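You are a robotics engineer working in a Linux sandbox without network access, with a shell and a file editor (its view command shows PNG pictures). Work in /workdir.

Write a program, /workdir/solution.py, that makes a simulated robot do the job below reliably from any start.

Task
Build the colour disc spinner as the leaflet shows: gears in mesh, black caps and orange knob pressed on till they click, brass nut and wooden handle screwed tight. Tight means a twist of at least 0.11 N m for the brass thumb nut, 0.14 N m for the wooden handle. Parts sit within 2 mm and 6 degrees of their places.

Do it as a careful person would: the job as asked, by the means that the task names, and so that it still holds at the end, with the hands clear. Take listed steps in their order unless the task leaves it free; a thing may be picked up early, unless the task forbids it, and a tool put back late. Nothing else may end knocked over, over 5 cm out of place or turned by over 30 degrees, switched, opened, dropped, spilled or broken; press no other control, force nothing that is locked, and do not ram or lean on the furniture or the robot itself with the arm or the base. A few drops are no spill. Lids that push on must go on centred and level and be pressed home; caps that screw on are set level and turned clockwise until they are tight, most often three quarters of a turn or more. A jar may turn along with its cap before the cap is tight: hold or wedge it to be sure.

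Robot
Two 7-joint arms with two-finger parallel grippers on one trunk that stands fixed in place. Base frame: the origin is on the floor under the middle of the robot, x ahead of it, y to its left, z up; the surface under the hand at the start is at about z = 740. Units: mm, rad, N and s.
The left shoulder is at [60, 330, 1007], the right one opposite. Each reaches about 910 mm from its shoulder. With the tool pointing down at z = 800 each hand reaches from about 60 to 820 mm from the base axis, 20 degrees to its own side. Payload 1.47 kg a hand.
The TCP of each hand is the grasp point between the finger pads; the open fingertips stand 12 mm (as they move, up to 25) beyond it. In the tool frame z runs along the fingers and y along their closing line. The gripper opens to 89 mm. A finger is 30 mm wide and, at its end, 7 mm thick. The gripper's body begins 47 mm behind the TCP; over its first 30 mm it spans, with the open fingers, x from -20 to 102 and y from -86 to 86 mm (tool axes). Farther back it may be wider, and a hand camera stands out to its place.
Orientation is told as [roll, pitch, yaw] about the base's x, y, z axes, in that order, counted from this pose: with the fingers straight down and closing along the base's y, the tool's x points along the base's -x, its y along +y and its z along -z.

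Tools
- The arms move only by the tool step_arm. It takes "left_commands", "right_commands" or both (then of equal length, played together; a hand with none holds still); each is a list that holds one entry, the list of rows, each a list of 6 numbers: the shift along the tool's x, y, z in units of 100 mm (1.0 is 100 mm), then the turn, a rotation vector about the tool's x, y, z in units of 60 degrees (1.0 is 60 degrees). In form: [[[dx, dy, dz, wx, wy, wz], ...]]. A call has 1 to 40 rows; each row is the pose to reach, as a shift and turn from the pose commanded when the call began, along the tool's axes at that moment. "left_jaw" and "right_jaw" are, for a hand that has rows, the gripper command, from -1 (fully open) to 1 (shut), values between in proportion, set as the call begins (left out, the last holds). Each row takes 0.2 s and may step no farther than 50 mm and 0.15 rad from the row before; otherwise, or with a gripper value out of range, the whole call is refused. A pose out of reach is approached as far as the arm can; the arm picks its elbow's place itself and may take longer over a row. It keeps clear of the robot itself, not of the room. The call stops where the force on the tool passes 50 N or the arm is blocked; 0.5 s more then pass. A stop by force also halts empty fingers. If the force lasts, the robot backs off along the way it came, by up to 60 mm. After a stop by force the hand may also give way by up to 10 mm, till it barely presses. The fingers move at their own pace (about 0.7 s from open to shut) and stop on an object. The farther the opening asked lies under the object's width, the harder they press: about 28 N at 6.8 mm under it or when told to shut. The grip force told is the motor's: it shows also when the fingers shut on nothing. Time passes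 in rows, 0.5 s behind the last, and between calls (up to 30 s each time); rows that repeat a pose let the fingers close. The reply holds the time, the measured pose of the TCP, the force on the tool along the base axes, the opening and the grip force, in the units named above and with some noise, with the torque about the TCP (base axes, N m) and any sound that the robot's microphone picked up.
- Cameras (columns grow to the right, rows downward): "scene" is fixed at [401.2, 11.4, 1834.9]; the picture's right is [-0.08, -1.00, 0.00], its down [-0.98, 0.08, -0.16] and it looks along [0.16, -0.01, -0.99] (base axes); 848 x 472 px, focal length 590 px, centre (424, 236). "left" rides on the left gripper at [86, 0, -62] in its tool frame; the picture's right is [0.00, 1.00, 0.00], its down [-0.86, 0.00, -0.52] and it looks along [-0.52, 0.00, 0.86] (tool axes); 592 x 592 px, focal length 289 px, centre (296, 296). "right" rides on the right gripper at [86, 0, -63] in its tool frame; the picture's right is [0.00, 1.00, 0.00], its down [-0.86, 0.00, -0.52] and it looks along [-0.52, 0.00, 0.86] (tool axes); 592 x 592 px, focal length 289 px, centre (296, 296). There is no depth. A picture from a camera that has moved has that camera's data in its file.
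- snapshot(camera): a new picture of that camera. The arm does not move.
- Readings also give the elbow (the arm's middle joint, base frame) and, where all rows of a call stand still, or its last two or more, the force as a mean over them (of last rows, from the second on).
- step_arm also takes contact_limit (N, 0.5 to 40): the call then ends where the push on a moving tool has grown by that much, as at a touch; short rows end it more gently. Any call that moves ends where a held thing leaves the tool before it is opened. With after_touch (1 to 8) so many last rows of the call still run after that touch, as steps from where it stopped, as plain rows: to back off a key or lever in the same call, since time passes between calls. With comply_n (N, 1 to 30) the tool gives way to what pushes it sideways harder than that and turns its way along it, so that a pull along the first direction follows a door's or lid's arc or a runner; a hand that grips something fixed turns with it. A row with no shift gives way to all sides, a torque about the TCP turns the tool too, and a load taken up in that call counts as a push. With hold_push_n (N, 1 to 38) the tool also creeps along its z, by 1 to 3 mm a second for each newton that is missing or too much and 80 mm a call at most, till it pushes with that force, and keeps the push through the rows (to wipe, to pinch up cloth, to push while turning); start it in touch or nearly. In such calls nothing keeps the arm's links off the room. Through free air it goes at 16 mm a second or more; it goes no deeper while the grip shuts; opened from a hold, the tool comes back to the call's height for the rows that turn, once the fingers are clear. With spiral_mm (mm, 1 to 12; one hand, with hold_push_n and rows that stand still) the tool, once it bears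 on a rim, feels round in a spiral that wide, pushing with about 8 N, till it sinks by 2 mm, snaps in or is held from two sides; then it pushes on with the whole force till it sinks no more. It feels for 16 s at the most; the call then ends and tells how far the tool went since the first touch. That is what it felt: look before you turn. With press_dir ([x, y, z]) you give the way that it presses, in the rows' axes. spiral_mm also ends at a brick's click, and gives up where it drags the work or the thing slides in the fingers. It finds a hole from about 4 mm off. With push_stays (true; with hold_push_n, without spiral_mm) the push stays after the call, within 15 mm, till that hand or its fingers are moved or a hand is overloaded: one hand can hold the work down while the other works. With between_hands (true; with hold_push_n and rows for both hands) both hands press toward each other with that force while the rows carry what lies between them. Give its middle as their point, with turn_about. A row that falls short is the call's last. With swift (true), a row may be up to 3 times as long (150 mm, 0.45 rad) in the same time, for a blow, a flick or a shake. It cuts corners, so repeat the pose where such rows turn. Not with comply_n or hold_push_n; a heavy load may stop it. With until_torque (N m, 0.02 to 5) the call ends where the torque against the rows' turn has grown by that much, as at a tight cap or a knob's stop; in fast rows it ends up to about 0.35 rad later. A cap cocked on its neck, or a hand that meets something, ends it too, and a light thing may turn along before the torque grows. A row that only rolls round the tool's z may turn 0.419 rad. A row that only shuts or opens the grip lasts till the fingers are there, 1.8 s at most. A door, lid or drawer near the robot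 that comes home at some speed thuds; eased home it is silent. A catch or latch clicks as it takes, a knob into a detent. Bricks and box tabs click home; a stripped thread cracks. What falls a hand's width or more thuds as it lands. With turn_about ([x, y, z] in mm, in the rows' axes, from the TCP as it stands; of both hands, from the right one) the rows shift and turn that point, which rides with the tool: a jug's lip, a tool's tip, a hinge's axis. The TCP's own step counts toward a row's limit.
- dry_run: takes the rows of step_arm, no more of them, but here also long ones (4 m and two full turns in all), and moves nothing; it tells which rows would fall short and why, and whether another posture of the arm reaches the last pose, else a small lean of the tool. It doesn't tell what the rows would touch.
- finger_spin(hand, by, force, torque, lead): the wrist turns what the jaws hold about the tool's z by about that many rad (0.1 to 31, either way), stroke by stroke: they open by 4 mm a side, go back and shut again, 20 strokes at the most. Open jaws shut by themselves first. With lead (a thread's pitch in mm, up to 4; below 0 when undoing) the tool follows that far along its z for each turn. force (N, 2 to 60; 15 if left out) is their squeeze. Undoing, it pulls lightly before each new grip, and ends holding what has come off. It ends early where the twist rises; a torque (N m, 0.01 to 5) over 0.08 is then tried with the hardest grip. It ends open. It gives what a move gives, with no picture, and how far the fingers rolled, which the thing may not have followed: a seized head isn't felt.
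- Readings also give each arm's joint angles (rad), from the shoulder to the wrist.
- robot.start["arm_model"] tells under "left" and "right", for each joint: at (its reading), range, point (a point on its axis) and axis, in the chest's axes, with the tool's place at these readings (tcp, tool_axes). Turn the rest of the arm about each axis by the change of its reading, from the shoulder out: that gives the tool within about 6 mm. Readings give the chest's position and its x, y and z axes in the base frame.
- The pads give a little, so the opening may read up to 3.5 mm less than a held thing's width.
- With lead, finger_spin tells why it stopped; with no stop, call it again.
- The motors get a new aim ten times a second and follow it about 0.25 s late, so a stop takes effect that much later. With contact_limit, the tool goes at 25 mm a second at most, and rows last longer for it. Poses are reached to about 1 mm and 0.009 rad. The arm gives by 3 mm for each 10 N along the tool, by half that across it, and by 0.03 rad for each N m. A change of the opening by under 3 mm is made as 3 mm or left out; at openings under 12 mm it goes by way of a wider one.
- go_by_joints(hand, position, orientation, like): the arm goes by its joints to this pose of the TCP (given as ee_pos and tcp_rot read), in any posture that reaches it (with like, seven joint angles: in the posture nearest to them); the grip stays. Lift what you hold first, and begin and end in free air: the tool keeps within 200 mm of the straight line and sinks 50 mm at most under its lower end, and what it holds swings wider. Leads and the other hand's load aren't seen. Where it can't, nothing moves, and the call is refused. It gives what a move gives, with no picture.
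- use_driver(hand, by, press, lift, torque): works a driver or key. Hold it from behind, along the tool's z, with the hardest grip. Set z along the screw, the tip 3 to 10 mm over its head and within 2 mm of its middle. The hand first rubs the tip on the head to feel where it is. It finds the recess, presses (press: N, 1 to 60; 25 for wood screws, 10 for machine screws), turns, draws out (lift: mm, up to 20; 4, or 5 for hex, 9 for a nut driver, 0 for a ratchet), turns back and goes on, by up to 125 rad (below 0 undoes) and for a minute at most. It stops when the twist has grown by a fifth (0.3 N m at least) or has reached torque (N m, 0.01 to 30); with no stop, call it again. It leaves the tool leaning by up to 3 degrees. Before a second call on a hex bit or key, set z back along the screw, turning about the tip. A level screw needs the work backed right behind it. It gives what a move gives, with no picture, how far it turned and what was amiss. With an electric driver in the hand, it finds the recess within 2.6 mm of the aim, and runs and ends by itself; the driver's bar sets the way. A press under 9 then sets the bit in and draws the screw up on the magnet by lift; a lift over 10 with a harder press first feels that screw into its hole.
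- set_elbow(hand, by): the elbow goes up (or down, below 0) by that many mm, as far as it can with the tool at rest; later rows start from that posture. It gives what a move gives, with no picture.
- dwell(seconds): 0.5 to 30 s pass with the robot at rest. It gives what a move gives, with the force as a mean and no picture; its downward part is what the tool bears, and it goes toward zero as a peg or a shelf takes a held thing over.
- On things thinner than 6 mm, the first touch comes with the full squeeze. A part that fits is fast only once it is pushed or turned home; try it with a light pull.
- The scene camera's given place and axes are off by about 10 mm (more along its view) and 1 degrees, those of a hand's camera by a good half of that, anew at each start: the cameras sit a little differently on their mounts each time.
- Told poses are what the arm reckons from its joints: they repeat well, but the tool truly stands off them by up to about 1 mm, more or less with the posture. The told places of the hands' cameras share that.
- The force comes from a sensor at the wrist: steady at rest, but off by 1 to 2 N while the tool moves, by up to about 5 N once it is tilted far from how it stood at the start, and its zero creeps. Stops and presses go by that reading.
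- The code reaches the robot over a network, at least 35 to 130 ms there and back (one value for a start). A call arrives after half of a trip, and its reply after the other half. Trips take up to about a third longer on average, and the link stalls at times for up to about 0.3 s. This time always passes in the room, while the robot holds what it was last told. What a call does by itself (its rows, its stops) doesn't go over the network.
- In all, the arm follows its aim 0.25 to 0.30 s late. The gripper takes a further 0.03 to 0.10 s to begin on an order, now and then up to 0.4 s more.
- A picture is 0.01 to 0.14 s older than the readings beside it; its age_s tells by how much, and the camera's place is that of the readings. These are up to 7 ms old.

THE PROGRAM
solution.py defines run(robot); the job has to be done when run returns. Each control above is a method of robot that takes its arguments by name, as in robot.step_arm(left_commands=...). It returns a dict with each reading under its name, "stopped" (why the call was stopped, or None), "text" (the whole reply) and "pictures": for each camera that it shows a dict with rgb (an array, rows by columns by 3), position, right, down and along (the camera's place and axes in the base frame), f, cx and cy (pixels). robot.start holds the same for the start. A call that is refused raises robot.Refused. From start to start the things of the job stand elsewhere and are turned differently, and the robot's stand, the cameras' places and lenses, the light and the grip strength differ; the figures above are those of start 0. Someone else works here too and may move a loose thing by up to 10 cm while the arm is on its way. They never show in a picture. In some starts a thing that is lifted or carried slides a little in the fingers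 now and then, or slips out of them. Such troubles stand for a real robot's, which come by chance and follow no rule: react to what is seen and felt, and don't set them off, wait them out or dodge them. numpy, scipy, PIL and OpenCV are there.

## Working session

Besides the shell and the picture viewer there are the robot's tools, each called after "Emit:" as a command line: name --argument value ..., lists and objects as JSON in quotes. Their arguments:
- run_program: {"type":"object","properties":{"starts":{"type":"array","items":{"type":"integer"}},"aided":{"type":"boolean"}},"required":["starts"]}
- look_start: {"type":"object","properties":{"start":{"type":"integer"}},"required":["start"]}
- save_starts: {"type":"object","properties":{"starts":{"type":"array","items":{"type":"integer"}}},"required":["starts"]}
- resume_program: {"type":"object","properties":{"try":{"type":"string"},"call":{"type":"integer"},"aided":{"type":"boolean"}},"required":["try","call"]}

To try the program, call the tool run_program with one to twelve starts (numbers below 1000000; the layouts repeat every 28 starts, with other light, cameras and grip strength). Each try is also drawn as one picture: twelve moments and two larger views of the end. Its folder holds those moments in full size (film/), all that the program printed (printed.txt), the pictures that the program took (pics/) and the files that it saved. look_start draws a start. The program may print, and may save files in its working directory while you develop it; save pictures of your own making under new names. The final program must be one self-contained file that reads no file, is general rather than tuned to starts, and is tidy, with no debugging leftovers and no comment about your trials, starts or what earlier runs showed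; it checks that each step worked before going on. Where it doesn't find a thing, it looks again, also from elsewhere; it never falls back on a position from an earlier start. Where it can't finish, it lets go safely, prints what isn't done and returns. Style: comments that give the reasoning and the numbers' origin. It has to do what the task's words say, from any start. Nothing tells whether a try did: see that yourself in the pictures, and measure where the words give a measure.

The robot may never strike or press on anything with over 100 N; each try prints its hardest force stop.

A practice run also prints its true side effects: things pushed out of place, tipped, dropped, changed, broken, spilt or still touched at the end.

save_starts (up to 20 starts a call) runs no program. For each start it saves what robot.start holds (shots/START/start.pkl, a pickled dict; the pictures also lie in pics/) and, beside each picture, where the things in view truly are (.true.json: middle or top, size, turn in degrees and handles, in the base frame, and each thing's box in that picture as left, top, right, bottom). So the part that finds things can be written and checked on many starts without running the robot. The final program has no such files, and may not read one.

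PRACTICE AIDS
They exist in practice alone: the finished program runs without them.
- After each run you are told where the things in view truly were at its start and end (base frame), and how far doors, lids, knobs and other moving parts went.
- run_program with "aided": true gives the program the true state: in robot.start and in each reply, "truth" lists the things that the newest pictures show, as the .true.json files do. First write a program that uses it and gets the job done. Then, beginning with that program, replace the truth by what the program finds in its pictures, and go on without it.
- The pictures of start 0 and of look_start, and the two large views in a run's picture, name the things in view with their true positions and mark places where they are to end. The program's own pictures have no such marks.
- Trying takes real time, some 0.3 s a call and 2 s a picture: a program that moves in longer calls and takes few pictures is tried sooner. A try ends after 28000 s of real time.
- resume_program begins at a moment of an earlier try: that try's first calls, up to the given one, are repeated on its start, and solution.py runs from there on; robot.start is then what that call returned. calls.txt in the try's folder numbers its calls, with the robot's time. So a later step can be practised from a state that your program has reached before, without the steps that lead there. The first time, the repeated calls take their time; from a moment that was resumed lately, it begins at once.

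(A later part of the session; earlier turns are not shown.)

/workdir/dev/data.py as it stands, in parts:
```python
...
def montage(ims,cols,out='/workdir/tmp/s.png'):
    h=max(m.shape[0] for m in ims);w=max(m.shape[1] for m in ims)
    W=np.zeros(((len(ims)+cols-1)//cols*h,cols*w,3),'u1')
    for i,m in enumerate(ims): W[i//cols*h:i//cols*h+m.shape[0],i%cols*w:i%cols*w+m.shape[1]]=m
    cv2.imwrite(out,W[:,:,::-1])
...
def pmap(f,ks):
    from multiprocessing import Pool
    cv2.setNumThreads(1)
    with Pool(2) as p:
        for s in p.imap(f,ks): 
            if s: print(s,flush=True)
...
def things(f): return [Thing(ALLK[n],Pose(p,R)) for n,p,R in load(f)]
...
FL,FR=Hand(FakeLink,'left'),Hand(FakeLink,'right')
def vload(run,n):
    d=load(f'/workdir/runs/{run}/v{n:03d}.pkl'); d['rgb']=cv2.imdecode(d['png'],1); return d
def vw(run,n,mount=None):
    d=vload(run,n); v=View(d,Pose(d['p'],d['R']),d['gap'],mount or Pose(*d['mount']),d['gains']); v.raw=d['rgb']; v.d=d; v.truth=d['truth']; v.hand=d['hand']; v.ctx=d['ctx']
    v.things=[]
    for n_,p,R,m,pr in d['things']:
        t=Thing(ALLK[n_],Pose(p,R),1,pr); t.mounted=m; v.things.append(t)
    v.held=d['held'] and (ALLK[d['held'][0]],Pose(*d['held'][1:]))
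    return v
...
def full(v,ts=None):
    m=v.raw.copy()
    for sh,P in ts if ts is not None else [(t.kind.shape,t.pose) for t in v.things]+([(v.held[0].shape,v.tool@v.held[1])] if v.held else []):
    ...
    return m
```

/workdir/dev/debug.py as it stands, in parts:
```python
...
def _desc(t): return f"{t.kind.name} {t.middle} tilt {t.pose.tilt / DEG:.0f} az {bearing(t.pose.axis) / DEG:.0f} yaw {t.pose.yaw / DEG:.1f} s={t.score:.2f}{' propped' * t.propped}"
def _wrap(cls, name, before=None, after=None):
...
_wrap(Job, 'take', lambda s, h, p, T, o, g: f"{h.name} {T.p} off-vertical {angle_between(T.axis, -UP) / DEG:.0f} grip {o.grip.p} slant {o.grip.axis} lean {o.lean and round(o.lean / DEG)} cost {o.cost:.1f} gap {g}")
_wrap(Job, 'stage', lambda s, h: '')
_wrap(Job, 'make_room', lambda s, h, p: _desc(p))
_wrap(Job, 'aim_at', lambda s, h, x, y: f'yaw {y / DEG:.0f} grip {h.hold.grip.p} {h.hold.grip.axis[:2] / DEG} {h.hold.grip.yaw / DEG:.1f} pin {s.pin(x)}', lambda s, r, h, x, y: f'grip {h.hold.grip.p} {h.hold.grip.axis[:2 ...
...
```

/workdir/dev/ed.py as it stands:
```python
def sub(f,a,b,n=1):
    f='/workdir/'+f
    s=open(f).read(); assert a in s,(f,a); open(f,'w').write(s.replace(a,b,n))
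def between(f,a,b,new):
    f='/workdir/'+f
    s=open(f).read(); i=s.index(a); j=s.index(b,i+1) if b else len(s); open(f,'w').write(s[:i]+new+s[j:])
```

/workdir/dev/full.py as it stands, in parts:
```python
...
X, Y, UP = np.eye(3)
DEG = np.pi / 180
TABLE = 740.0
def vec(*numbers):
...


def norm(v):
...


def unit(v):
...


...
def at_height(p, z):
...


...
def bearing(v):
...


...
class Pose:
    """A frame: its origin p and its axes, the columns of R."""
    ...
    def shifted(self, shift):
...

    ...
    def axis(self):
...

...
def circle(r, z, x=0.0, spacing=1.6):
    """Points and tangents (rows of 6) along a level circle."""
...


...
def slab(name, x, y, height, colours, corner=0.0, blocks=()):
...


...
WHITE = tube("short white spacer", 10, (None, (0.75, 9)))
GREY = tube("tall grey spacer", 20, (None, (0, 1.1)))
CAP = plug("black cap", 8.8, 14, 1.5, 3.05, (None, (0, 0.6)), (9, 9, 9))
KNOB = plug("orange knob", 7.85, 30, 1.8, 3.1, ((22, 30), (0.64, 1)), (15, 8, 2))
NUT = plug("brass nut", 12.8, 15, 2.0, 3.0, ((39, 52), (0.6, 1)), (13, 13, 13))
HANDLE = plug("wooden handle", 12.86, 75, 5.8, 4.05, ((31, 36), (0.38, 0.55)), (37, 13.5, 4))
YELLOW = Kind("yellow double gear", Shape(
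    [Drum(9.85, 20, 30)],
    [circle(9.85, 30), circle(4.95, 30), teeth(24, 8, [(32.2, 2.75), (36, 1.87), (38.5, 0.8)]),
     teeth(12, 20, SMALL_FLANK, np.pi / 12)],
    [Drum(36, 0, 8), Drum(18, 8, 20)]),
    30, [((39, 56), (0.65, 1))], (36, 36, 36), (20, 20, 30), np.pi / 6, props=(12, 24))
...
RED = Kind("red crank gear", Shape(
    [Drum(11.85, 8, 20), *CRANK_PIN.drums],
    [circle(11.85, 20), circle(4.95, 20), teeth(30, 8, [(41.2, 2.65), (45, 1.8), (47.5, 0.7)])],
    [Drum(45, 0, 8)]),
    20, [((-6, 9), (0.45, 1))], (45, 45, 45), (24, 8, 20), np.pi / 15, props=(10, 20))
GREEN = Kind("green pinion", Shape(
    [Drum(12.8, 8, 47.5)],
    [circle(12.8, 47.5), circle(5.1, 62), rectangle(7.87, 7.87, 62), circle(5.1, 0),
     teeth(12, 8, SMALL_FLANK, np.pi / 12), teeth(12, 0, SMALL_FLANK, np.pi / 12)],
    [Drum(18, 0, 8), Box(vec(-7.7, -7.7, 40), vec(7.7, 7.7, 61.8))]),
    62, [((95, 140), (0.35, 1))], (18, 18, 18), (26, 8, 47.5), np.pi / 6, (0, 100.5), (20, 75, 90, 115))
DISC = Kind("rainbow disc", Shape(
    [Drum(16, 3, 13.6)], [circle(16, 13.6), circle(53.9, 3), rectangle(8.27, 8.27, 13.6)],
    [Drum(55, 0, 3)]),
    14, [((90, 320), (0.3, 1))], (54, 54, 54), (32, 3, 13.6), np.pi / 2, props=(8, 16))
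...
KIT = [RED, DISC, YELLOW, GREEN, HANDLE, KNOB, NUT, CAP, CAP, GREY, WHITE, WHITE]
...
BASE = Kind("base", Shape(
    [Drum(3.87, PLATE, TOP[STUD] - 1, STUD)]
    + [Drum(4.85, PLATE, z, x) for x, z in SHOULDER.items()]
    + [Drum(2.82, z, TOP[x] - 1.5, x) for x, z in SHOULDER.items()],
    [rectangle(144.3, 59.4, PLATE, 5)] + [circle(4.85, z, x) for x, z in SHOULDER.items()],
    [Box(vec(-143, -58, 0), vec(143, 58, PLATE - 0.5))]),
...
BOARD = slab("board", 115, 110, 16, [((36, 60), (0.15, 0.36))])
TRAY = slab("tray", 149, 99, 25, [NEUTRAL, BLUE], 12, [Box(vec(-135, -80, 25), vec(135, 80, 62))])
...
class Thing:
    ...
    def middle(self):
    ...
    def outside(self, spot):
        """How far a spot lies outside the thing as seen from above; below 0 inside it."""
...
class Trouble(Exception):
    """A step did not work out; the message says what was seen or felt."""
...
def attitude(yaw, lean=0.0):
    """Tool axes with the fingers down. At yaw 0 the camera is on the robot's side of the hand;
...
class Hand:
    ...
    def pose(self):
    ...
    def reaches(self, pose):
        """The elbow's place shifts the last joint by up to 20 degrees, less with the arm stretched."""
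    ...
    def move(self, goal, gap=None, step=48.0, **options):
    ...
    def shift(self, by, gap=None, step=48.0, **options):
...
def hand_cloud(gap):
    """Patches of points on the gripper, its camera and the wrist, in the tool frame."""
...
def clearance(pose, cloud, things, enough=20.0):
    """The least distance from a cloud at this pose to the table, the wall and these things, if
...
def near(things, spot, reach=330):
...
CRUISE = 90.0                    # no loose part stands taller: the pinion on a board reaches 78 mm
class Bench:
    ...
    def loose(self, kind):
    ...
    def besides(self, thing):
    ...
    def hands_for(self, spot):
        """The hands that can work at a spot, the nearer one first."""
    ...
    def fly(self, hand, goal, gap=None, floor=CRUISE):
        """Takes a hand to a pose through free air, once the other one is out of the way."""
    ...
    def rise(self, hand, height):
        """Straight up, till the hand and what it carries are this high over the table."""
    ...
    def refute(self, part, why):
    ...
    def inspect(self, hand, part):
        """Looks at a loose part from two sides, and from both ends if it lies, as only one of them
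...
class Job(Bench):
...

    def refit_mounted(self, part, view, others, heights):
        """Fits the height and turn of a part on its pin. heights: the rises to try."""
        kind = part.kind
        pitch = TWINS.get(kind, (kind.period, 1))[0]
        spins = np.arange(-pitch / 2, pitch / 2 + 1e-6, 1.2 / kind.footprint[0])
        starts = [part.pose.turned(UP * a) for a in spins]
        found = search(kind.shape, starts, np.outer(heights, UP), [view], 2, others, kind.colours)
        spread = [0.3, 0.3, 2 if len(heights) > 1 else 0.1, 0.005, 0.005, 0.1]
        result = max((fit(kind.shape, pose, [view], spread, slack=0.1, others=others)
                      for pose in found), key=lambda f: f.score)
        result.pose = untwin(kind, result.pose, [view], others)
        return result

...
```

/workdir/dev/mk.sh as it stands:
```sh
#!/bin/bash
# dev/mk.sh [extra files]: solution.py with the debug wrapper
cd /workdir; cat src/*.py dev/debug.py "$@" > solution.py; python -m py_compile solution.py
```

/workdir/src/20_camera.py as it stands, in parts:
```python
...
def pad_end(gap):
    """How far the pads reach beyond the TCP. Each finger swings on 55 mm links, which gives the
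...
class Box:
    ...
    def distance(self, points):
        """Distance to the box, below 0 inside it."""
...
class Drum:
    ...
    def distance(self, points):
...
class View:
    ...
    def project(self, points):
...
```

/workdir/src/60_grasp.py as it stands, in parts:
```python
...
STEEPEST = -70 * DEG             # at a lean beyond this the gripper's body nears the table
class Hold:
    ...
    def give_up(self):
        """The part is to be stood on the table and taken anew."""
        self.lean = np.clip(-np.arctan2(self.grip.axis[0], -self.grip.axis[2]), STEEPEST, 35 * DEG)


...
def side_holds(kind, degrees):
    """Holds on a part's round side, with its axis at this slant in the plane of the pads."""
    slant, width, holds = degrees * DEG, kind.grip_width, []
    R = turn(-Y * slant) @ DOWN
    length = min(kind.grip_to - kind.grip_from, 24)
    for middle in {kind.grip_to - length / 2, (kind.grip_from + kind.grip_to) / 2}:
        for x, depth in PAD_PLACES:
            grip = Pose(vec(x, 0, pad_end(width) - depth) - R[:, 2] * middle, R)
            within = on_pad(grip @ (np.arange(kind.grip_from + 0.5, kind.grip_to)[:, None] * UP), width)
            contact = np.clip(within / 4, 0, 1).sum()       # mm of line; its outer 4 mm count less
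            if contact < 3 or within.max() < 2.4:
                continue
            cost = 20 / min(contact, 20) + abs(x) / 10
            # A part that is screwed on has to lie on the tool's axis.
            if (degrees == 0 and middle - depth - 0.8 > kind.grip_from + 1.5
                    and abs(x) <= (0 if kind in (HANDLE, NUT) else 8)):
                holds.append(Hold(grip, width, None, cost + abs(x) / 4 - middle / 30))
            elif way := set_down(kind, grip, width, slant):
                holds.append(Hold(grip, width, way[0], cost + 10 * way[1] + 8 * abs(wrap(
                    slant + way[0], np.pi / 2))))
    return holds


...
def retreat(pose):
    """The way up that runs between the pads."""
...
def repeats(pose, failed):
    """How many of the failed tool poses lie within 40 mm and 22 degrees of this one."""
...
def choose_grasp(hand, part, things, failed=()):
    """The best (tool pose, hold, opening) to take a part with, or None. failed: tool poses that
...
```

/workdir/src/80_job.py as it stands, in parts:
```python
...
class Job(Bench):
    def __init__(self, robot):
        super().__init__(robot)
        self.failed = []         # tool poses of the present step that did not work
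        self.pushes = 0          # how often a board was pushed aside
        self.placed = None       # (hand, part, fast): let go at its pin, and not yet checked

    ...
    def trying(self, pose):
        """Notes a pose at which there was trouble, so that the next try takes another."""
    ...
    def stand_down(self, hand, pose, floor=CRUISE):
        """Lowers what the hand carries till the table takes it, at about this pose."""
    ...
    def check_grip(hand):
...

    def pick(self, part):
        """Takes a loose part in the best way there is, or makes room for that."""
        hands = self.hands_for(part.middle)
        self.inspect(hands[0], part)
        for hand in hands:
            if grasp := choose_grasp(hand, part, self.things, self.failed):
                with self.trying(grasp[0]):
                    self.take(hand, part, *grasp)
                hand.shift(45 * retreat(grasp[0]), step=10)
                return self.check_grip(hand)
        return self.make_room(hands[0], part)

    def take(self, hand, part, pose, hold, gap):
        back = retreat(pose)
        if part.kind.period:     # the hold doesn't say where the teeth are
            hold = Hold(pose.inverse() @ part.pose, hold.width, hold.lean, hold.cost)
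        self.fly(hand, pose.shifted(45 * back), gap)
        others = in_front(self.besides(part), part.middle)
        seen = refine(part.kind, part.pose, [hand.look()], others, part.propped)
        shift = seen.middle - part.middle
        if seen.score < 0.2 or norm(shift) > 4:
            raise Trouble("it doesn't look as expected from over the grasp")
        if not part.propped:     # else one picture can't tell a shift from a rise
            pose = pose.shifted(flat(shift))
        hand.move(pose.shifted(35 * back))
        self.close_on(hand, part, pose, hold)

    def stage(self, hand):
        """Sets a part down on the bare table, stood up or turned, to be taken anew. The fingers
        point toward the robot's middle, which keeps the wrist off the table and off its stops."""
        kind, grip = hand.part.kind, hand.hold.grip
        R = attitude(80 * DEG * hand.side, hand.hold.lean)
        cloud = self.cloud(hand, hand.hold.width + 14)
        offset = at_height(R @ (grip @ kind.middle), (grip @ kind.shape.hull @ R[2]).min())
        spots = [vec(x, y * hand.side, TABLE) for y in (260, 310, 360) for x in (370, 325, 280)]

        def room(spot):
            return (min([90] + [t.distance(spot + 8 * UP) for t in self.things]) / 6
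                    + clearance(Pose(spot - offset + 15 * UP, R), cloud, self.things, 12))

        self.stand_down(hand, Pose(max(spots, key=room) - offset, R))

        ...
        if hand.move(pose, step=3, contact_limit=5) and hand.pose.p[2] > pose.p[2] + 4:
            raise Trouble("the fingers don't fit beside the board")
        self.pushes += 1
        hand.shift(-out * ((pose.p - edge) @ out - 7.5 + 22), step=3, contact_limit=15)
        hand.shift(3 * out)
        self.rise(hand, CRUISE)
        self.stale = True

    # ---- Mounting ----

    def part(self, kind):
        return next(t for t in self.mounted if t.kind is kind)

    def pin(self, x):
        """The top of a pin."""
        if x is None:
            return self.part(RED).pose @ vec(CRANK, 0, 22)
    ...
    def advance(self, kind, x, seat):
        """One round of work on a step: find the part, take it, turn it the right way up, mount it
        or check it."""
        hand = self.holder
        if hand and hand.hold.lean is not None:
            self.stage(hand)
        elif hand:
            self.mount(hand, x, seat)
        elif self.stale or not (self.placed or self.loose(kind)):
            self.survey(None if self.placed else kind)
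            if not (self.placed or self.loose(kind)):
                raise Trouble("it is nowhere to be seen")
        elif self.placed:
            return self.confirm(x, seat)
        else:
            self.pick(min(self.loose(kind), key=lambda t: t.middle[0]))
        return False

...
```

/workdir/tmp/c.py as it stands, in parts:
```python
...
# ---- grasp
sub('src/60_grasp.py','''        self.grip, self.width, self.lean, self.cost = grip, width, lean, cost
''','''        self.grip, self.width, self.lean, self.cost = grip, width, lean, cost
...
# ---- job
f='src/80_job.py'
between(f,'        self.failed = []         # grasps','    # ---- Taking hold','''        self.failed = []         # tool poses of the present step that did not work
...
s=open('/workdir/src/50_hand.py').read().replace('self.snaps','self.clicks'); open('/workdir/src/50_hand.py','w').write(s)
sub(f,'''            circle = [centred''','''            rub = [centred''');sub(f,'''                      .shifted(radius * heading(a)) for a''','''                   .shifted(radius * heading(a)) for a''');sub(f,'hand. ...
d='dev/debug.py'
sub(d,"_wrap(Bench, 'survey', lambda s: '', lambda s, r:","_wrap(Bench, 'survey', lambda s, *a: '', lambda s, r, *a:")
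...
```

```bash
cd /workdir && W=210 dev/lg 020_start4 | sed -n 1,45p
```

```text
[   3.1 #2] attempt =========== base
[   3.1 #2] survey 
[  55.6 #45]   -> survey 
[  55.6 #45] carry_base 
[  55.6 #45] take_base 
[  84.9 #58]   -> carry_base base [369.73  -0.3  750.64] tilt 0 az 142 yaw 89.6 s=0.66| true d=[ -1.27   0.7  -42.36] tilt 0 yaw 90.0 foot 740.0 cpu 0.4
[  84.9 #58] attempt =========== wooden handle on the stud
[  84.9 #58] inspect wooden handle [ 802.43 -414.98  752.82] tilt 90 az 5 yaw -84.3 s=0.56
[ 101.8 #65]   -> inspect wooden handle [ 799.66 -415.22  753.01] tilt 90 az -175 yaw -86.7 s=0.56| true d=[-1.34 -0.22  0.01] tilt 90 yaw -84.0 foot 735.0 cpu 1.9
[ 101.8 #65] make_room wooden handle [ 799.66 -415.22  753.01] tilt 90 az -175 yaw -86.7 s=0.56
[ 123.0 #71] survey 
[ 162.3 #100]   -> survey 
[ 162.3 #100] inspect wooden handle [ 798.73 -415.33  752.78] tilt 90 az -174 yaw -66.3 s=0.64
[ 195.6 #105]   -> inspect wooden handle [ 799.49 -414.98  752.88] tilt 90 az -175 yaw -85.9 s=0.55| true d=[-1.51 -0.98 -0.12] tilt 90 yaw -84.0 foot 735.0 cpu 1.7
[ 195.6 #105] make_room wooden handle [ 799.49 -414.98  752.88] tilt 90 az -175 yaw -85.9 s=0.55
[ 216.6 #111] survey 
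[ 255.8 #140]   -> survey 
[ 255.8 #140] inspect wooden handle [ 797.91 -414.21  752.81] tilt 90 az -174 yaw -81.0 s=0.59
[ 289.5 #145]   -> inspect wooden handle [ 799.49 -415.07  752.97] tilt 90 az -175 yaw -86.8 s=0.53| true d=[-1.51 -1.07 -0.03] tilt 90 yaw -84.0 foot 735.0 cpu 1.8
[ 289.5 #145] make_room wooden handle [ 799.49 -415.07  752.97] tilt 90 az -175 yaw -86.8 s=0.53
[ 289.5 #145]   !! make_room the fingers can't get at it
[ 293.2 #146] survey 
[ 340.0 #177]   -> survey 
[ 340.0 #177] inspect wooden handle [ 798.4  -414.71  752.79] tilt 90 az -174 yaw -83.9 s=0.49
[ 374.6 #182]   -> inspect wooden handle [ 799.73 -415.    752.82] tilt 90 az -175 yaw -86.2 s=0.54| true d=[-1.27 -1.   -0.18] tilt 90 yaw -84.0 foot 735.0 cpu 1.7
[ 374.6 #182] make_room wooden handle [ 799.73 -415.    752.82] tilt 90 az -175 yaw -86.2 s=0.54
[ 374.6 #182]   !! make_room the fingers can't get at it
[ 378.3 #183] survey 
[ 425.5 #214]   -> survey 
[ 425.5 #214] inspect wooden handle [ 797.71 -414.68  752.75] tilt 90 az -174 yaw -66.8 s=0.33
[ 467.2 #219]   -> inspect wooden handle [ 799.4  -415.35  752.91] tilt 90 az -175 yaw -86.1 s=0.54| true d=[-1.6  -1.35 -0.09] tilt 90 yaw -84.0 foot 735.0 cpu 1.8
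[ 467.2 #219] make_room wooden handle [ 799.4  -415.35  752.91] tilt 90 az -175 yaw -86.1 s=0.54
[ 467.2 #219]   !! make_room the fingers can't get at it
[ 471.2 #220] survey 
[ 517.4 #251]   -> survey 
[ 517.4 #251] inspect wooden handle [282.13 179.96 770.13] tilt 72 az -77 yaw 8.0 s=0.27 propped
[ 563.6 #258]   !! inspect it isn't at [282. 180. 770.]
[ 566.9 #259] survey 
[ 604.4 #286]   -> survey 
[ 604.4 #286] inspect wooden handle [755.17 685.49 752.84] tilt 90 az -179 yaw -90.3 s=0.21
[ 651.8 #293]   !! inspect it isn't at [755. 685. 753.]
[ 656.0 #294] survey 
[ 698.6 #323]   -> survey 
[ 698.6 #323] inspect wooden handle [543.15 569.93 762.82] tilt 90 az 91 yaw 1.1 s=0.22
[ 746.1 #330]   !! inspect it isn't at [543. 570. 763.]
```

```bash
cd /workdir && cat > tmp/a.py <<'EOF'
from data import *
r='020_start4'
ns=[n for n in range(60) if vload(r,n)['ctx']=='inspect'];print(ns)
V=[vw(r,n) for n in ns[:2]+ns[4:6]]
montage([full(v) for v in V],2)
for t in V[-1].things:
    if t.kind in(TRAY,BOARD,HANDLE): print(t.kind.name,t.pose.p,t.pose.yaw/DEG,t.pose.axis)
EOF
dev/py tmp/a.py | cut -c1-300
```

```text
[19, 20, 34, 35, 49, 50]
board [662.92 288.62 740.  ] 91.77807621003355 [-0. -0.  1.]
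board [ 679.25 -240.33  740.  ] 89.79344644653997 [-0.  0.  1.]
tray [ 682.4 -535.5  740. ] -0.008664029728390896 [ 0. -0.  1.]
wooden handle [ 835.22 -410.47  752.71] -81.03782061587891 [-1.  -0.1  0. ]
```

View /workdir/tmp/s.png

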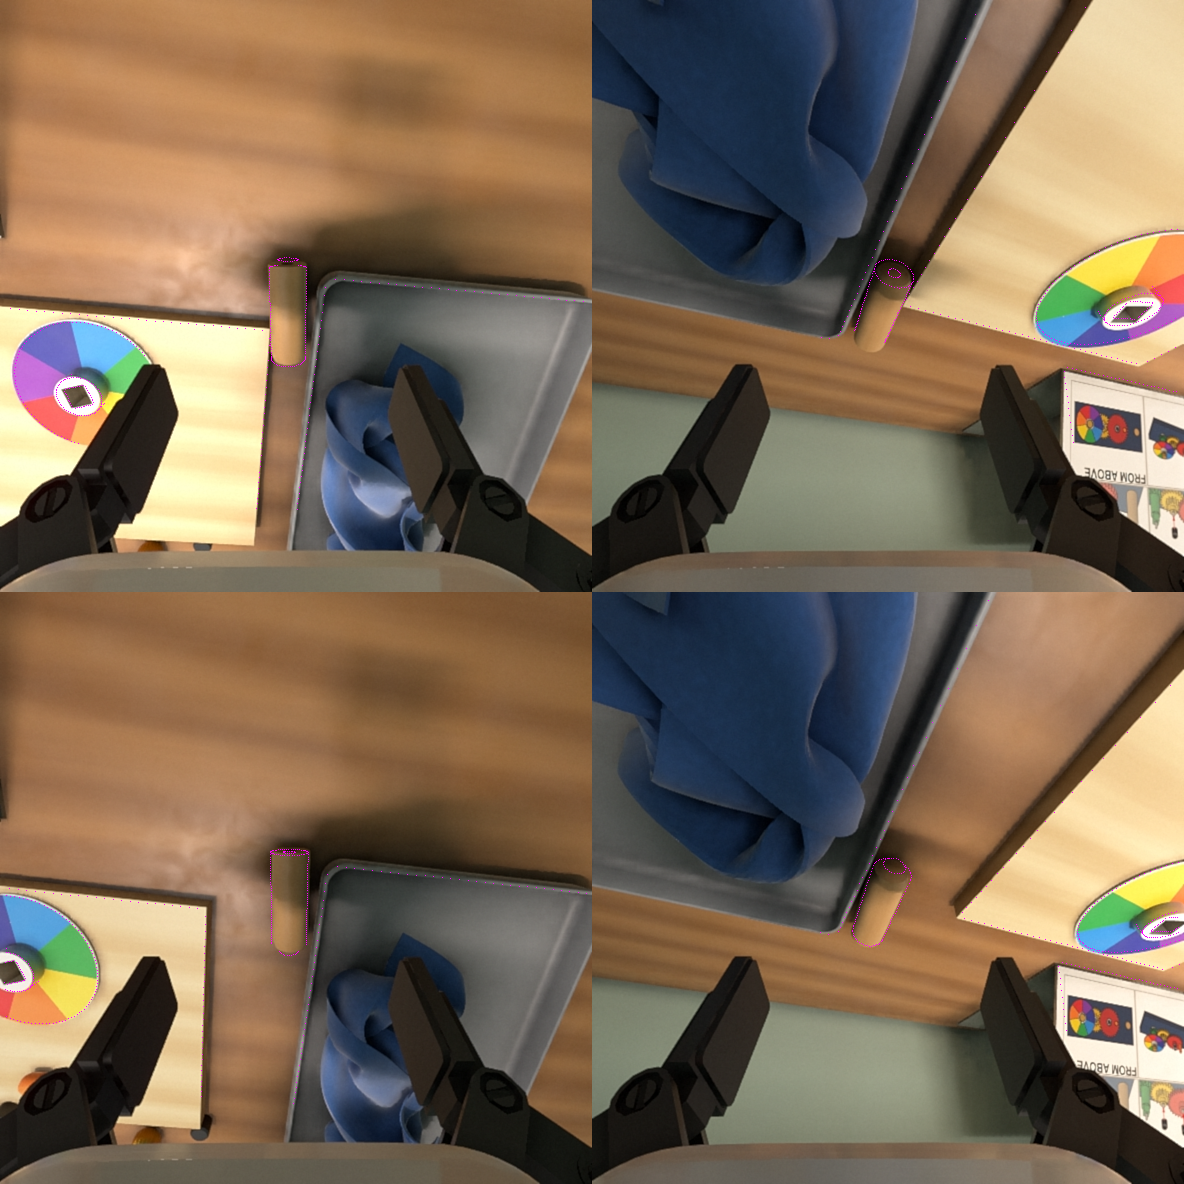

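```bash
cd /workdir && grep -H "left the tool" runs/0{17,19,20}*/log.txt | grep " step " | sed 's/F \[.*//' | cut -c1-150; echo; for r in 020_start0 020_start8 020_start11; do echo == $r; W=150 dev/lg $r | grep "refit_mounted\|slide_on under\|!!" | sed 's/  -> //; s/cpu.*//; s/| true.*//' | awk '{$1="";$2=""; print}' | cut -c1-110 | grep -v "^ *#\?[0-9]*\] *slide_on to" | tr '\n' ';' | sed 's/refit_mounted //g; s/slide_on underside \[[^]]*\]//g; s/yaw [^s]*s=/s=/g; s/#[0-9]*\]//g; s/  */ /g'; echo; done
```

```text
runs/017_start12/log.txt:[ 400.6 #196]       step r 5  [ 369.1 -259.6  854.9] [   0.1   -0.1 -149.8] gap 0.0 
runs/017_start12/log.txt:[ 770.1 #338]       step l 12  [484.1 225.5 886.8] [ -0.3   0.2 146.7] gap 0.0 
runs/019_start14/log.txt:[ 291.7 #112]       step l 19  [459.3  91.4 856.4] [ -0.4  -0.1 153. ] gap 0.0 
runs/020_start0/log.txt:[ 459.8 #175]       step l 31  [357.6 221.2 857. ] [  -0.1    0.  -154.6] gap 0.0 
runs/020_start0/log.txt:[1077.2 #462]       step r 22  [ 368.3 -276.8  797.6] [ -21.8   58.3 -103.9] gap 0.0 
runs/020_start0/log.txt:[1278.9 #558]       step r 15  [ 646.8 -417.   835.7] [   0.    -0.4 -180. ] gap 0.0 
runs/020_start8/log.txt:[ 592.0 #235]       step l 10  [411.8 144.6 879.8] [ -0.2   0.1 152.9] gap 0.0 

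== 020_start0
 above 4.9; wooden handle d=[ 0.03 -0.02 0.56] s=0.63; above -0.0; tall grey spacer d=[-0.02 -0.03 -0.04] s=0.58; !! aim_at the left hand was stopped on its way: stopped in row 7 (left hand): the held thing left the ; above 0.3; short white spacer d=[ 0.19 -0.04 0.8 ] s=0.57; above -1.5; short white spacer d=[0.01 0.03 1.13] s=0.66; above -0.5; yellow double gear d=[ 0.12 -0.17 0.52] s=0.84; yellow double gear d=[-0.01 0.01 -0. ] s=0.82; above 0.3; green pinion d=[-0.01 -0.06 0.96] s=0.55; yellow double gear d=[-0.03 -0. -0.02] s=0.87; above -0.3; red crank gear d=[ 0.05 -0.01 0.42] s=0.80; above 1.2; above 1.2; !! stage the right hand was stopped on its way: stopped in row 19 (right hand): the held thing left the tool; red crank gear d=[-0.28 -0.02 -0.01] s=0.76; above 0.2; green pinion d=[-0.08 0.08 -0. ] s=0.65; above 0.4; rainbow disc d=[-0.06 0.24 0.6 ] s=0.84; !! aim_at the right hand was stopped on its way: stopped in row 1 (right hand): the held thing left the tool; above 6.5; brass nut d=[0.06 0.05 6.09] s=0.22; brass nut d=[ 0.06 -0.01 0.01] s=0.59;
== 020_start8
 above 3.4; wooden handle d=[ 0.01 -0.03 1.63] s=0.55; wooden handle d=[0.03 0.09 0. ] s=0.54; !! stage the left hand finds no free way to [325. 260. 799.]; above 0.3; tall grey spacer d=[ 0.05 0. -0.66] s=0.51; above -0.5; short white spacer d=[0.05 0.02 0.46] s=0.63; !! aim_at the left hand was stopped on its way: stopped in row 8 (left hand): the held thing left the ; above -1.9; short white spacer d=[0.04 0.01 1. ] s=0.58; above 0.1; yellow double gear d=[ 0.08 -0.26 0.56] s=0.82; yellow double gear d=[-0.05 0.01 0.01] s=0.84; above 0.4; green pinion d=[0.03 0.12 0.86] s=0.49; yellow double gear d=[-0.02 -0.03 -0. ] s=0.87; above 0.3; red crank gear d=[ 0.07 -0.03 0.24] s=0.78; above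 1.1; above 1.3; red crank gear d=[-0.14 -0.25 -0. ] s=0.69; above -0.2; green pinion d=[-0.01 0.12 -0. ] s=0.51; above -0.3; rainbow disc d=[0.02 0.02 0.31] s=0.76; above 6.1; brass nut d=[ 0.19 0.04 -0.13] s=0.55;
== 020_start11
 above 3.4; wooden handle d=[0.01 0.06 0.25] s=0.63; above -2.0; tall grey spacer d=[-0.17 -0.18 -0.46] s=0.39; above -0.3; short white spacer d=[0.1 0.01 0.59] s=0.45; above -2.0; short white spacer d=[-0.02 -0.07 0.87] s=0.63; above -0.3; yellow double gear d=[-0.1 -0.34 0.47] s=0.78; yellow double gear d=[-0.06 -0.07 -0. ] s=0.79; above 0.3; green pinion d=[-0.03 0.02 0.77] s=0.48; yellow double gear d=[ 0.04 -0. 0.01] s=0.76; above -0.2; red crank gear d=[-0.11 -0.23 0.43] s=0.74; above 1.1; above 0.7; red crank gear d=[-0.06 0.08 0.01] s=0.77; above -0.2; green pinion d=[ 0.03 0.16 -0. ] s=0.29; above 0.4; rainbow disc d=[ 0.1 -0.02 -0.25] s=0.79; above 5.7; brass nut d=[ 0.31 0.16 -0.53] s=0.56;
```

```bash
cd /workdir && cat > tmp/e.py <<'EOF'
from ed import *
sub('src/60_grasp.py','for middle in {kind.grip_to - length / 2, (kind.grip_from + kind.grip_to) / 2}:','for middle in np.unique(np.linspace(kind.grip_from + length / 2, kind.grip_to - length / 2, 3)):')
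sub('src/60_grasp.py','''            cost = 20 / min(contact, 20) + abs(x) / 10
''','''            cost = 20 / min(contact, 20) + abs(x) / 10 + 2 * (middle < kind.height / 3)
''')
between('src/80_job.py','    def pick(self, part):','    def take(self, hand, part','''    def pick(self, part):
        """Takes a loose part in the best way there is; False if there is none."""
        hands = self.hands_for(part.middle)
        self.inspect(hands[0], part)
        for hand in hands:
            if grasp := choose_grasp(hand, part, self.things, self.failed):
                with self.trying(grasp[0]):
                    self.take(hand, part, *grasp)
                hand.shift(45 * retreat(grasp[0]), step=10)
                self.check_grip(hand)
                return True
        return False

''')
between('src/80_job.py','    def stage(self, hand):','    # ---- Mounting','''    def stage(self, hand, aside=0):
        """Sets a part down on the bare table, stood up or turned, to be taken anew. The fingers
        point toward the robot's middle, which keeps the wrist off the table and off its stops.
        aside: how much farther out to put a part whose turn hasn't come."""
        kind, grip = hand.part.kind, hand.hold.grip
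        R = attitude(80 * DEG * hand.side, hand.hold.lean)
        cloud = self.cloud(hand, hand.hold.width + 14)
        offset = at_height(R @ (grip @ kind.middle), (grip @ kind.shape.hull @ R[2]).min())
        spots = [vec(x, (y + aside) * hand.side, TABLE)
                 for y in (260, 310, 360) for x in (370, 325, 280)]

        def merit(spot):
            pose = Pose(spot - offset, R)
            return (min([90] + [t.distance(spot + 8 * UP) for t in self.things]) / 6
                    + clearance(pose.shifted(15 * UP), cloud, self.things, 12)
                    - 4 * repeats(pose, self.failed))

        pose = Pose(max(spots, key=merit) - offset, R)
        with self.trying(pose):
            self.stand_down(hand, pose)

    def make_room(self, part):
        """Clears away a thing that keeps the fingers from a part, if possible one whose going
        frees it: another part is taken up, a board or the tray is pushed aside."""
        hand, hull = self.hands_for(part.middle)[0], part.pose @ part.kind.shape.hull

        def pushes(thing):
            return sum(norm(thing.pose.p - p) < 60 for p in self.pushed)

        def movable(thing):
            if thing.kind in (BOARD, TRAY):           # twice 22 mm stays under the 50 mm allowed
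                return thing.outside(part.middle) > -10 and pushes(thing) < 2
            return thing.kind in KIT and not thing.mounted and choose_grasp(hand, thing, self.things)

        blockers = [t for t in self.besides(part) if t.distance(hull).min() < 25 and movable(t)]
        if not blockers:
            self.refute(part, "the fingers can't get at it")
        blocker = min(blockers, key=lambda t: (not choose_grasp(hand, part, self.besides(t)),
                                               pushes(t), t.distance(hull).min()))
        if blocker.kind not in KIT:
            self.push_away(hand, blocker, part.middle)
        elif not self.pick(blocker):
            raise Trouble(f"the {blocker.kind.name} is in the way")

    def push_away(self, hand, slab, spot):
        """Pushes a board or the tray up to 22 mm away from a spot, with shut fingers on the edge
        that faces it."""
        local, halves = slab.pose.local(spot), slab.kind.footprint[:2]
        i = np.argmax(np.abs(local[:2]) - halves)
        out, along = slab.pose.R[:, i] * np.sign(local[i]), slab.pose.R[:, 1 - i]
        edge = slab.pose.p + out * halves[i] + UP * (slab.kind.height - 9 + pad_end(0))
        poses = [Pose(edge + out * away + along * aside, attitude(bearing(along) + yaw))
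                 for aside in range(-80, 81, 10) for away in (12, 15, 18) for yaw in (0, np.pi)]

        def merit(pose):
            room = min(clearance(pose.shifted(z * UP), hand_cloud(0), near(self.things, pose.p), 4)
                       for z in (0, 20, 45))
            swept = clearance(pose.shifted(-26 * out), hand_cloud(0), self.besides(slab), 0)
            return (room + swept / 10 - norm(pose.p - edge) / 60 - 10 * (not hand.reaches(pose))
                    - 2 * repeats(pose, self.failed))

        pose = max(poses, key=merit)
        with self.trying(pose):
            self.fly(hand, pose.shifted(45 * UP), 0)
            if hand.move(pose, step=3, contact_limit=5) and hand.pose.p[2] > pose.p[2] + 4:
                raise Trouble(f"the fingers don't fit beside the {slab.kind.name}")
        self.pushed.append(slab.pose.p)
        self.stale = True
        # The fingers' ribs stand 14 mm from their middle.
        hand.shift(-out * ((pose.p - edge) @ out - 14 + 22), step=3, contact_limit=15)
        hand.shift(3 * out)
        self.rise(hand, CRUISE)

''')
sub('src/80_job.py','''        self.pushes = 0          # how often a board was pushed aside
''','''        self.pushed = []         # where boards or the tray stood when they were pushed aside
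''')
sub('src/80_job.py','''        if hand and hand.hold.lean is not None:
            self.stage(hand)
''','''        if hand and hand.part.kind is not kind:       # it was only in the way
            hand.hold.give_up()
            self.stage(hand, aside=190)
        elif hand and hand.hold.lean is not None:
            self.stage(hand)
''')
sub('src/80_job.py','''            self.pick(min(self.loose(kind), key=lambda t: t.middle[0]))
''','''            part = min(self.loose(kind), key=lambda t: t.middle[0])
            if not self.pick(part):
                self.make_room(part)
''')
sub('src/60_grasp.py','''        """The part is to be stood on the table and taken anew."""
        self.lean = np.clip(-np.arctan2(self.grip.axis[0], -self.grip.axis[2]), STEEPEST, 35 * DEG)
''','''        """The part is to be set down on the table, upright unless it was to be turned anyway."""
        if self.lean is None:
            self.lean = np.clip(-np.arctan2(self.grip.axis[0], -self.grip.axis[2]), STEEPEST, 35 * DEG)
''')
sub('dev/debug.py',"_wrap(Job, 'stage', lambda s, h: '')","_wrap(Job, 'stage', lambda s, h, **k: k)")
sub('dev/debug.py',"_wrap(Job, 'make_room', lambda s, h, p: _desc(p))","_wrap(Job, 'make_room', lambda s, p: _desc(p))\n_wrap(Job, 'push_away', lambda s, h, t, p: _desc(t))")
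EOF
dev/py tmp/e.py && timeout 550 dev/py tmp/f.py | grep "NONE\|handle"; awk '/make_room|push/{f=1} f' runs/020_start4/log.txt | sed -n 1,7p | cut -c1-220
```

```text
 0 |white t0 c16.5 +10 a5 |cap t90 c22.7 +10 a0 |cap t90 c16.0 +14 a5 |knob t90 NONE t=15
 2 |yellow t0 c13.6 +14 a5 |knob t90 NONE t=13
 4 |handle t90 NONE |white t90 NONE |cap t0 c5.4 +6 a0 t=10
 6 |handle t90 c13.9 +6 a21 |white t37 c16.2 +10 a8 |cap t179 c25.2 +14 a9 t=10
 7 |white t0 c16.8 +14 a55 |cap t90 NONE |knob t90 NONE t=10
10 |grey t0 NONE |white t0 NONE |knob t42 c3.4 +10 a42 t=13
23 |handle t90 c21.0 +10 a0 |white t90 c22.9 +10 a0 |yellow t0 c15.6 +14 a20 |red t0 c13.8 +14 a15 t=14
24 |handle t90 c21.0 +14 a10 |white t90 c19.5 +10 a16 t=13
[ 101.8 #65] make_room wooden handle [ 799.66 -415.22  753.01] tilt 90 az -175 yaw -86.7 s=0.56
[ 111.1 #66]       step r 26  [ 686.8 -415.1  818.3] [ -1.1   1.1 163.2] gap 0.0 F [0.1 0.1 0.3] q [-0.1  0.7 -0.1  1.5  0.1  0.9  0.1] E [-354. 1199.]  
[ 113.1 #67]       step r 4  [ 679.4 -412.8  815.7] [ -0.2  -0.1 179.6] gap 0.0 F [0.2 0.2 0.3] q [-0.1  0.7 -0.   1.5  0.   0.9 -0.1] E [-358. 1200.]  
[ 117.1 #68]       step r 16 {'contact_limit': 5} [ 678.9 -412.2  771.9] [ -0.2  -0.1 179.6] gap 0.0 F [-1.  -0.1  3. ] q [-0.1  0.8 -0.   1.5  0.   0.9 -0.1] E [-360. 1184.]  
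[ 120.1 #69]       step r 9 {'contact_limit': 15} [ 679.5 -389.8  772.9] [  0.2   0.2 179.8] gap 0.0 F [ 0.7 -3.5  3.4] q [-0.1  0.7 -0.   1.5  0.   0.8 -0.1] E [-351. 1187.]  
[ 121.1 #70]       step r 1  [ 679.1 -390.4  772. ] [  0.    0.1 179.9] gap 0.0 F [ 0.3 -0.8  2.5] q [-0.1  0.7 -0.   1.5  0.   0.8 -0.1] E [-351. 1187.]  
[ 123.0 #71]       step r 6  [ 678.9 -390.5  853.4] [  0.    0.  179.9] gap 0.0 F [-0.2  0.   0. ] q [-0.1  0.6 -0.   1.5  0.   1.  -0.1] E [-349. 1214.]  
```

```bash
cd /workdir && cat > tmp/g.py <<'EOF'
from data import *
class J(Job):
    def __init__(s,W):
        s.things=W;s.hands=(FL,FR);s.failed=[];s.pushed=[];s.refuted=[];s.log=''
    def pick(s,p): s.log+=f' pick {p.kind.name};';s.things.remove(p);return True
    def fly(s,h,p,*a): s.pose=p.shifted(-45*UP)
    def rise(s,*a): pass
class H(Hand):
    def move(s,*a,**k): return None
    def shift(s,by,**k):
        if norm(by)>5: s.by=by
FL.__class__=FR.__class__=H
def one(k):
    W=[t for t in things(f'tmp/all{k}.pkl') if t.kind is not BASE];out=''
    for K in (HANDLE,GREY,WHITE,YELLOW,GREEN,RED,CAP,KNOB,DISC,NUT):
        for t in [t for t in W if t.kind is K]:
            h=FL if t.middle[1]>0 else FR;j=J(W)
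            for i in range(5):
                g=choose_grasp(h,t,W)
                if g: break
                n=len(j.pushed)
                try: j.make_room(t)
                except Trouble as e: j.log+=str(e);W.append(t);break
                if len(j.pushed)>n:
                    b=next(b for b in W if b.pose.p is j.pushed[-1])
                    room=clearance(j.pose,hand_cloud(0),W,5)
                    d=unit(h.by)*22
                    for o in W:
                        if o is not b and o.kind in KIT and b.outside(o.middle)<0: o.pose=o.pose.shifted(d)
                    b.pose=b.pose.shifted(d);j.log+=f' push {b.kind.name} {d.round()} at {j.pose.p.round()} room {room:.1f};'
            if j.log: out+=f'{k} {K.name} {t.middle.round()}: {j.log} -> {g and round(g[1].cost,1)}\n'
            if t in W: W.remove(t)
    return out[:-1]
pmap(one,[0,2,4,7])
EOF
dev/py tmp/g.py
```

```text
0 orange knob [ 733. -465.  748.]:  push board [ 0. 22. -0.] at [ 680. -464.  771.] room -5.8; -> 23.2
2 orange knob [ 777. -466.  748.]:  push board [-0. 22.  0.] at [ 680. -463.  771.] room -5.8; push tray [  0. -22.  -0.] at [ 685. -466.  780.] room 3.2; -> 16.3
4 wooden handle [ 800. -414.  753.]:  push tray [ -0. -22.   0.] at [ 686. -418.  780.] room 3.2; -> 22.6
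4 short white spacer [783. 309. 750.]:  push board [-22.  -1.  -0.] at [793. 272. 771.] room 4.0; -> 17.4
7 black cap [ 596. -420.  749.]:  push tray [  0. -22.   0.] at [ 725. -418.  780.] room 3.2; -> 16.0
```

```bash
cd /workdir && cat > tmp/a.py <<'EOF'
from data import *
ims=[]
for r,n,ty in (('019_start0',123,-585),('020_start4',20,-535)):
    v=vw(r,n);m=v.raw.copy()
    for dy,col in ((-100,(255,255,0)),(-115,(255,0,255)),(-150,(0,255,255)),(-200,(255,0,0))):
        for x in range(300,1100,12):
            p=vec(x,ty+dy,740)
            if v.camera.local(p)[2]>20:
                q=v.project(p);cv2.circle(m,(int(q[0]),int(q[1])),1,col,-1)
    ims.append(m)
montage(ims,2)
EOF
dev/py tmp/a.py
```

```text
(no output)
```

View /workdir/tmp/s.png

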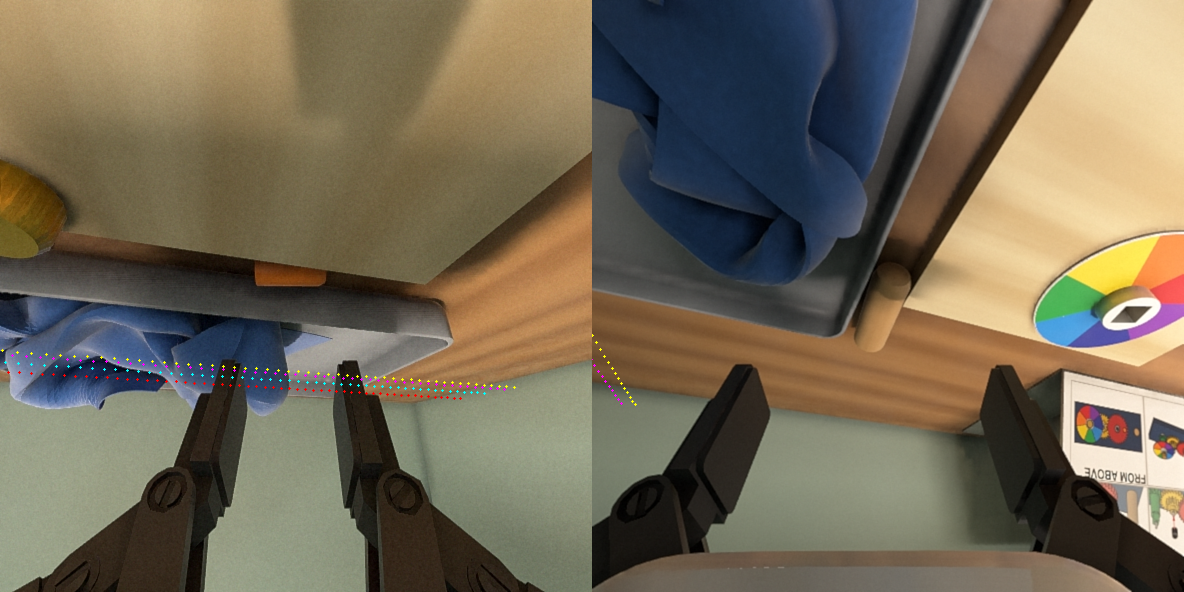

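```bash
cd /workdir && cat > tmp/e.py <<'EOF'
from ed import *
between('src/80_job.py','''        def merit(pose):
            room = min(clearance(pose.shifted(z * UP), hand_cloud(0)''','''        pose = max(poses, key=merit)
        with self.trying(pose):
            self.fly(hand, pose.shifted(45 * UP), 0)''','''        def merit(pose):         # things count singly, as the soft cloth may have to be brushed
            room = sum(clearance(pose, hand_cloud(0), [t], 3) for t in near(self.things, edge, 200))
            swept = clearance(pose.shifted(-26 * out), hand_cloud(0), self.besides(slab), 0)
            return (room + swept / 10 - norm(pose.p - edge) / 60 - 10 * (not hand.reaches(pose))
                    - 2 * repeats(pose, self.failed))

''')
EOF
dev/py tmp/e.py; dev/py tmp/g.py; dev/mk.sh; rm -rf runs/020_start{2,5,6,7,10,19,22,25}/v*.pkl
```

```text
0 orange knob [ 733. -465.  748.]:  push board [ 0. 22. -0.] at [ 680. -470.  771.] room -5.8; -> 23.2
2 orange knob [ 777. -466.  748.]:  push board [-0. 22.  0.] at [ 680. -469.  771.] room -5.8; push tray [  0. -22.  -0.] at [ 685. -466.  780.] room 3.2; -> 16.3
4 wooden handle [ 800. -414.  753.]:  push tray [ -0. -22.   0.] at [ 686. -418.  780.] room 3.2; -> 22.6
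4 short white spacer [783. 309. 750.]:  push board [-22.  -1.  -0.] at [793. 272. 771.] room 4.0; -> 17.4
7 black cap [ 596. -420.  749.]:  push tray [  0. -22.   0.] at [ 645. -418.  780.] room 3.2; -> 16.0
```

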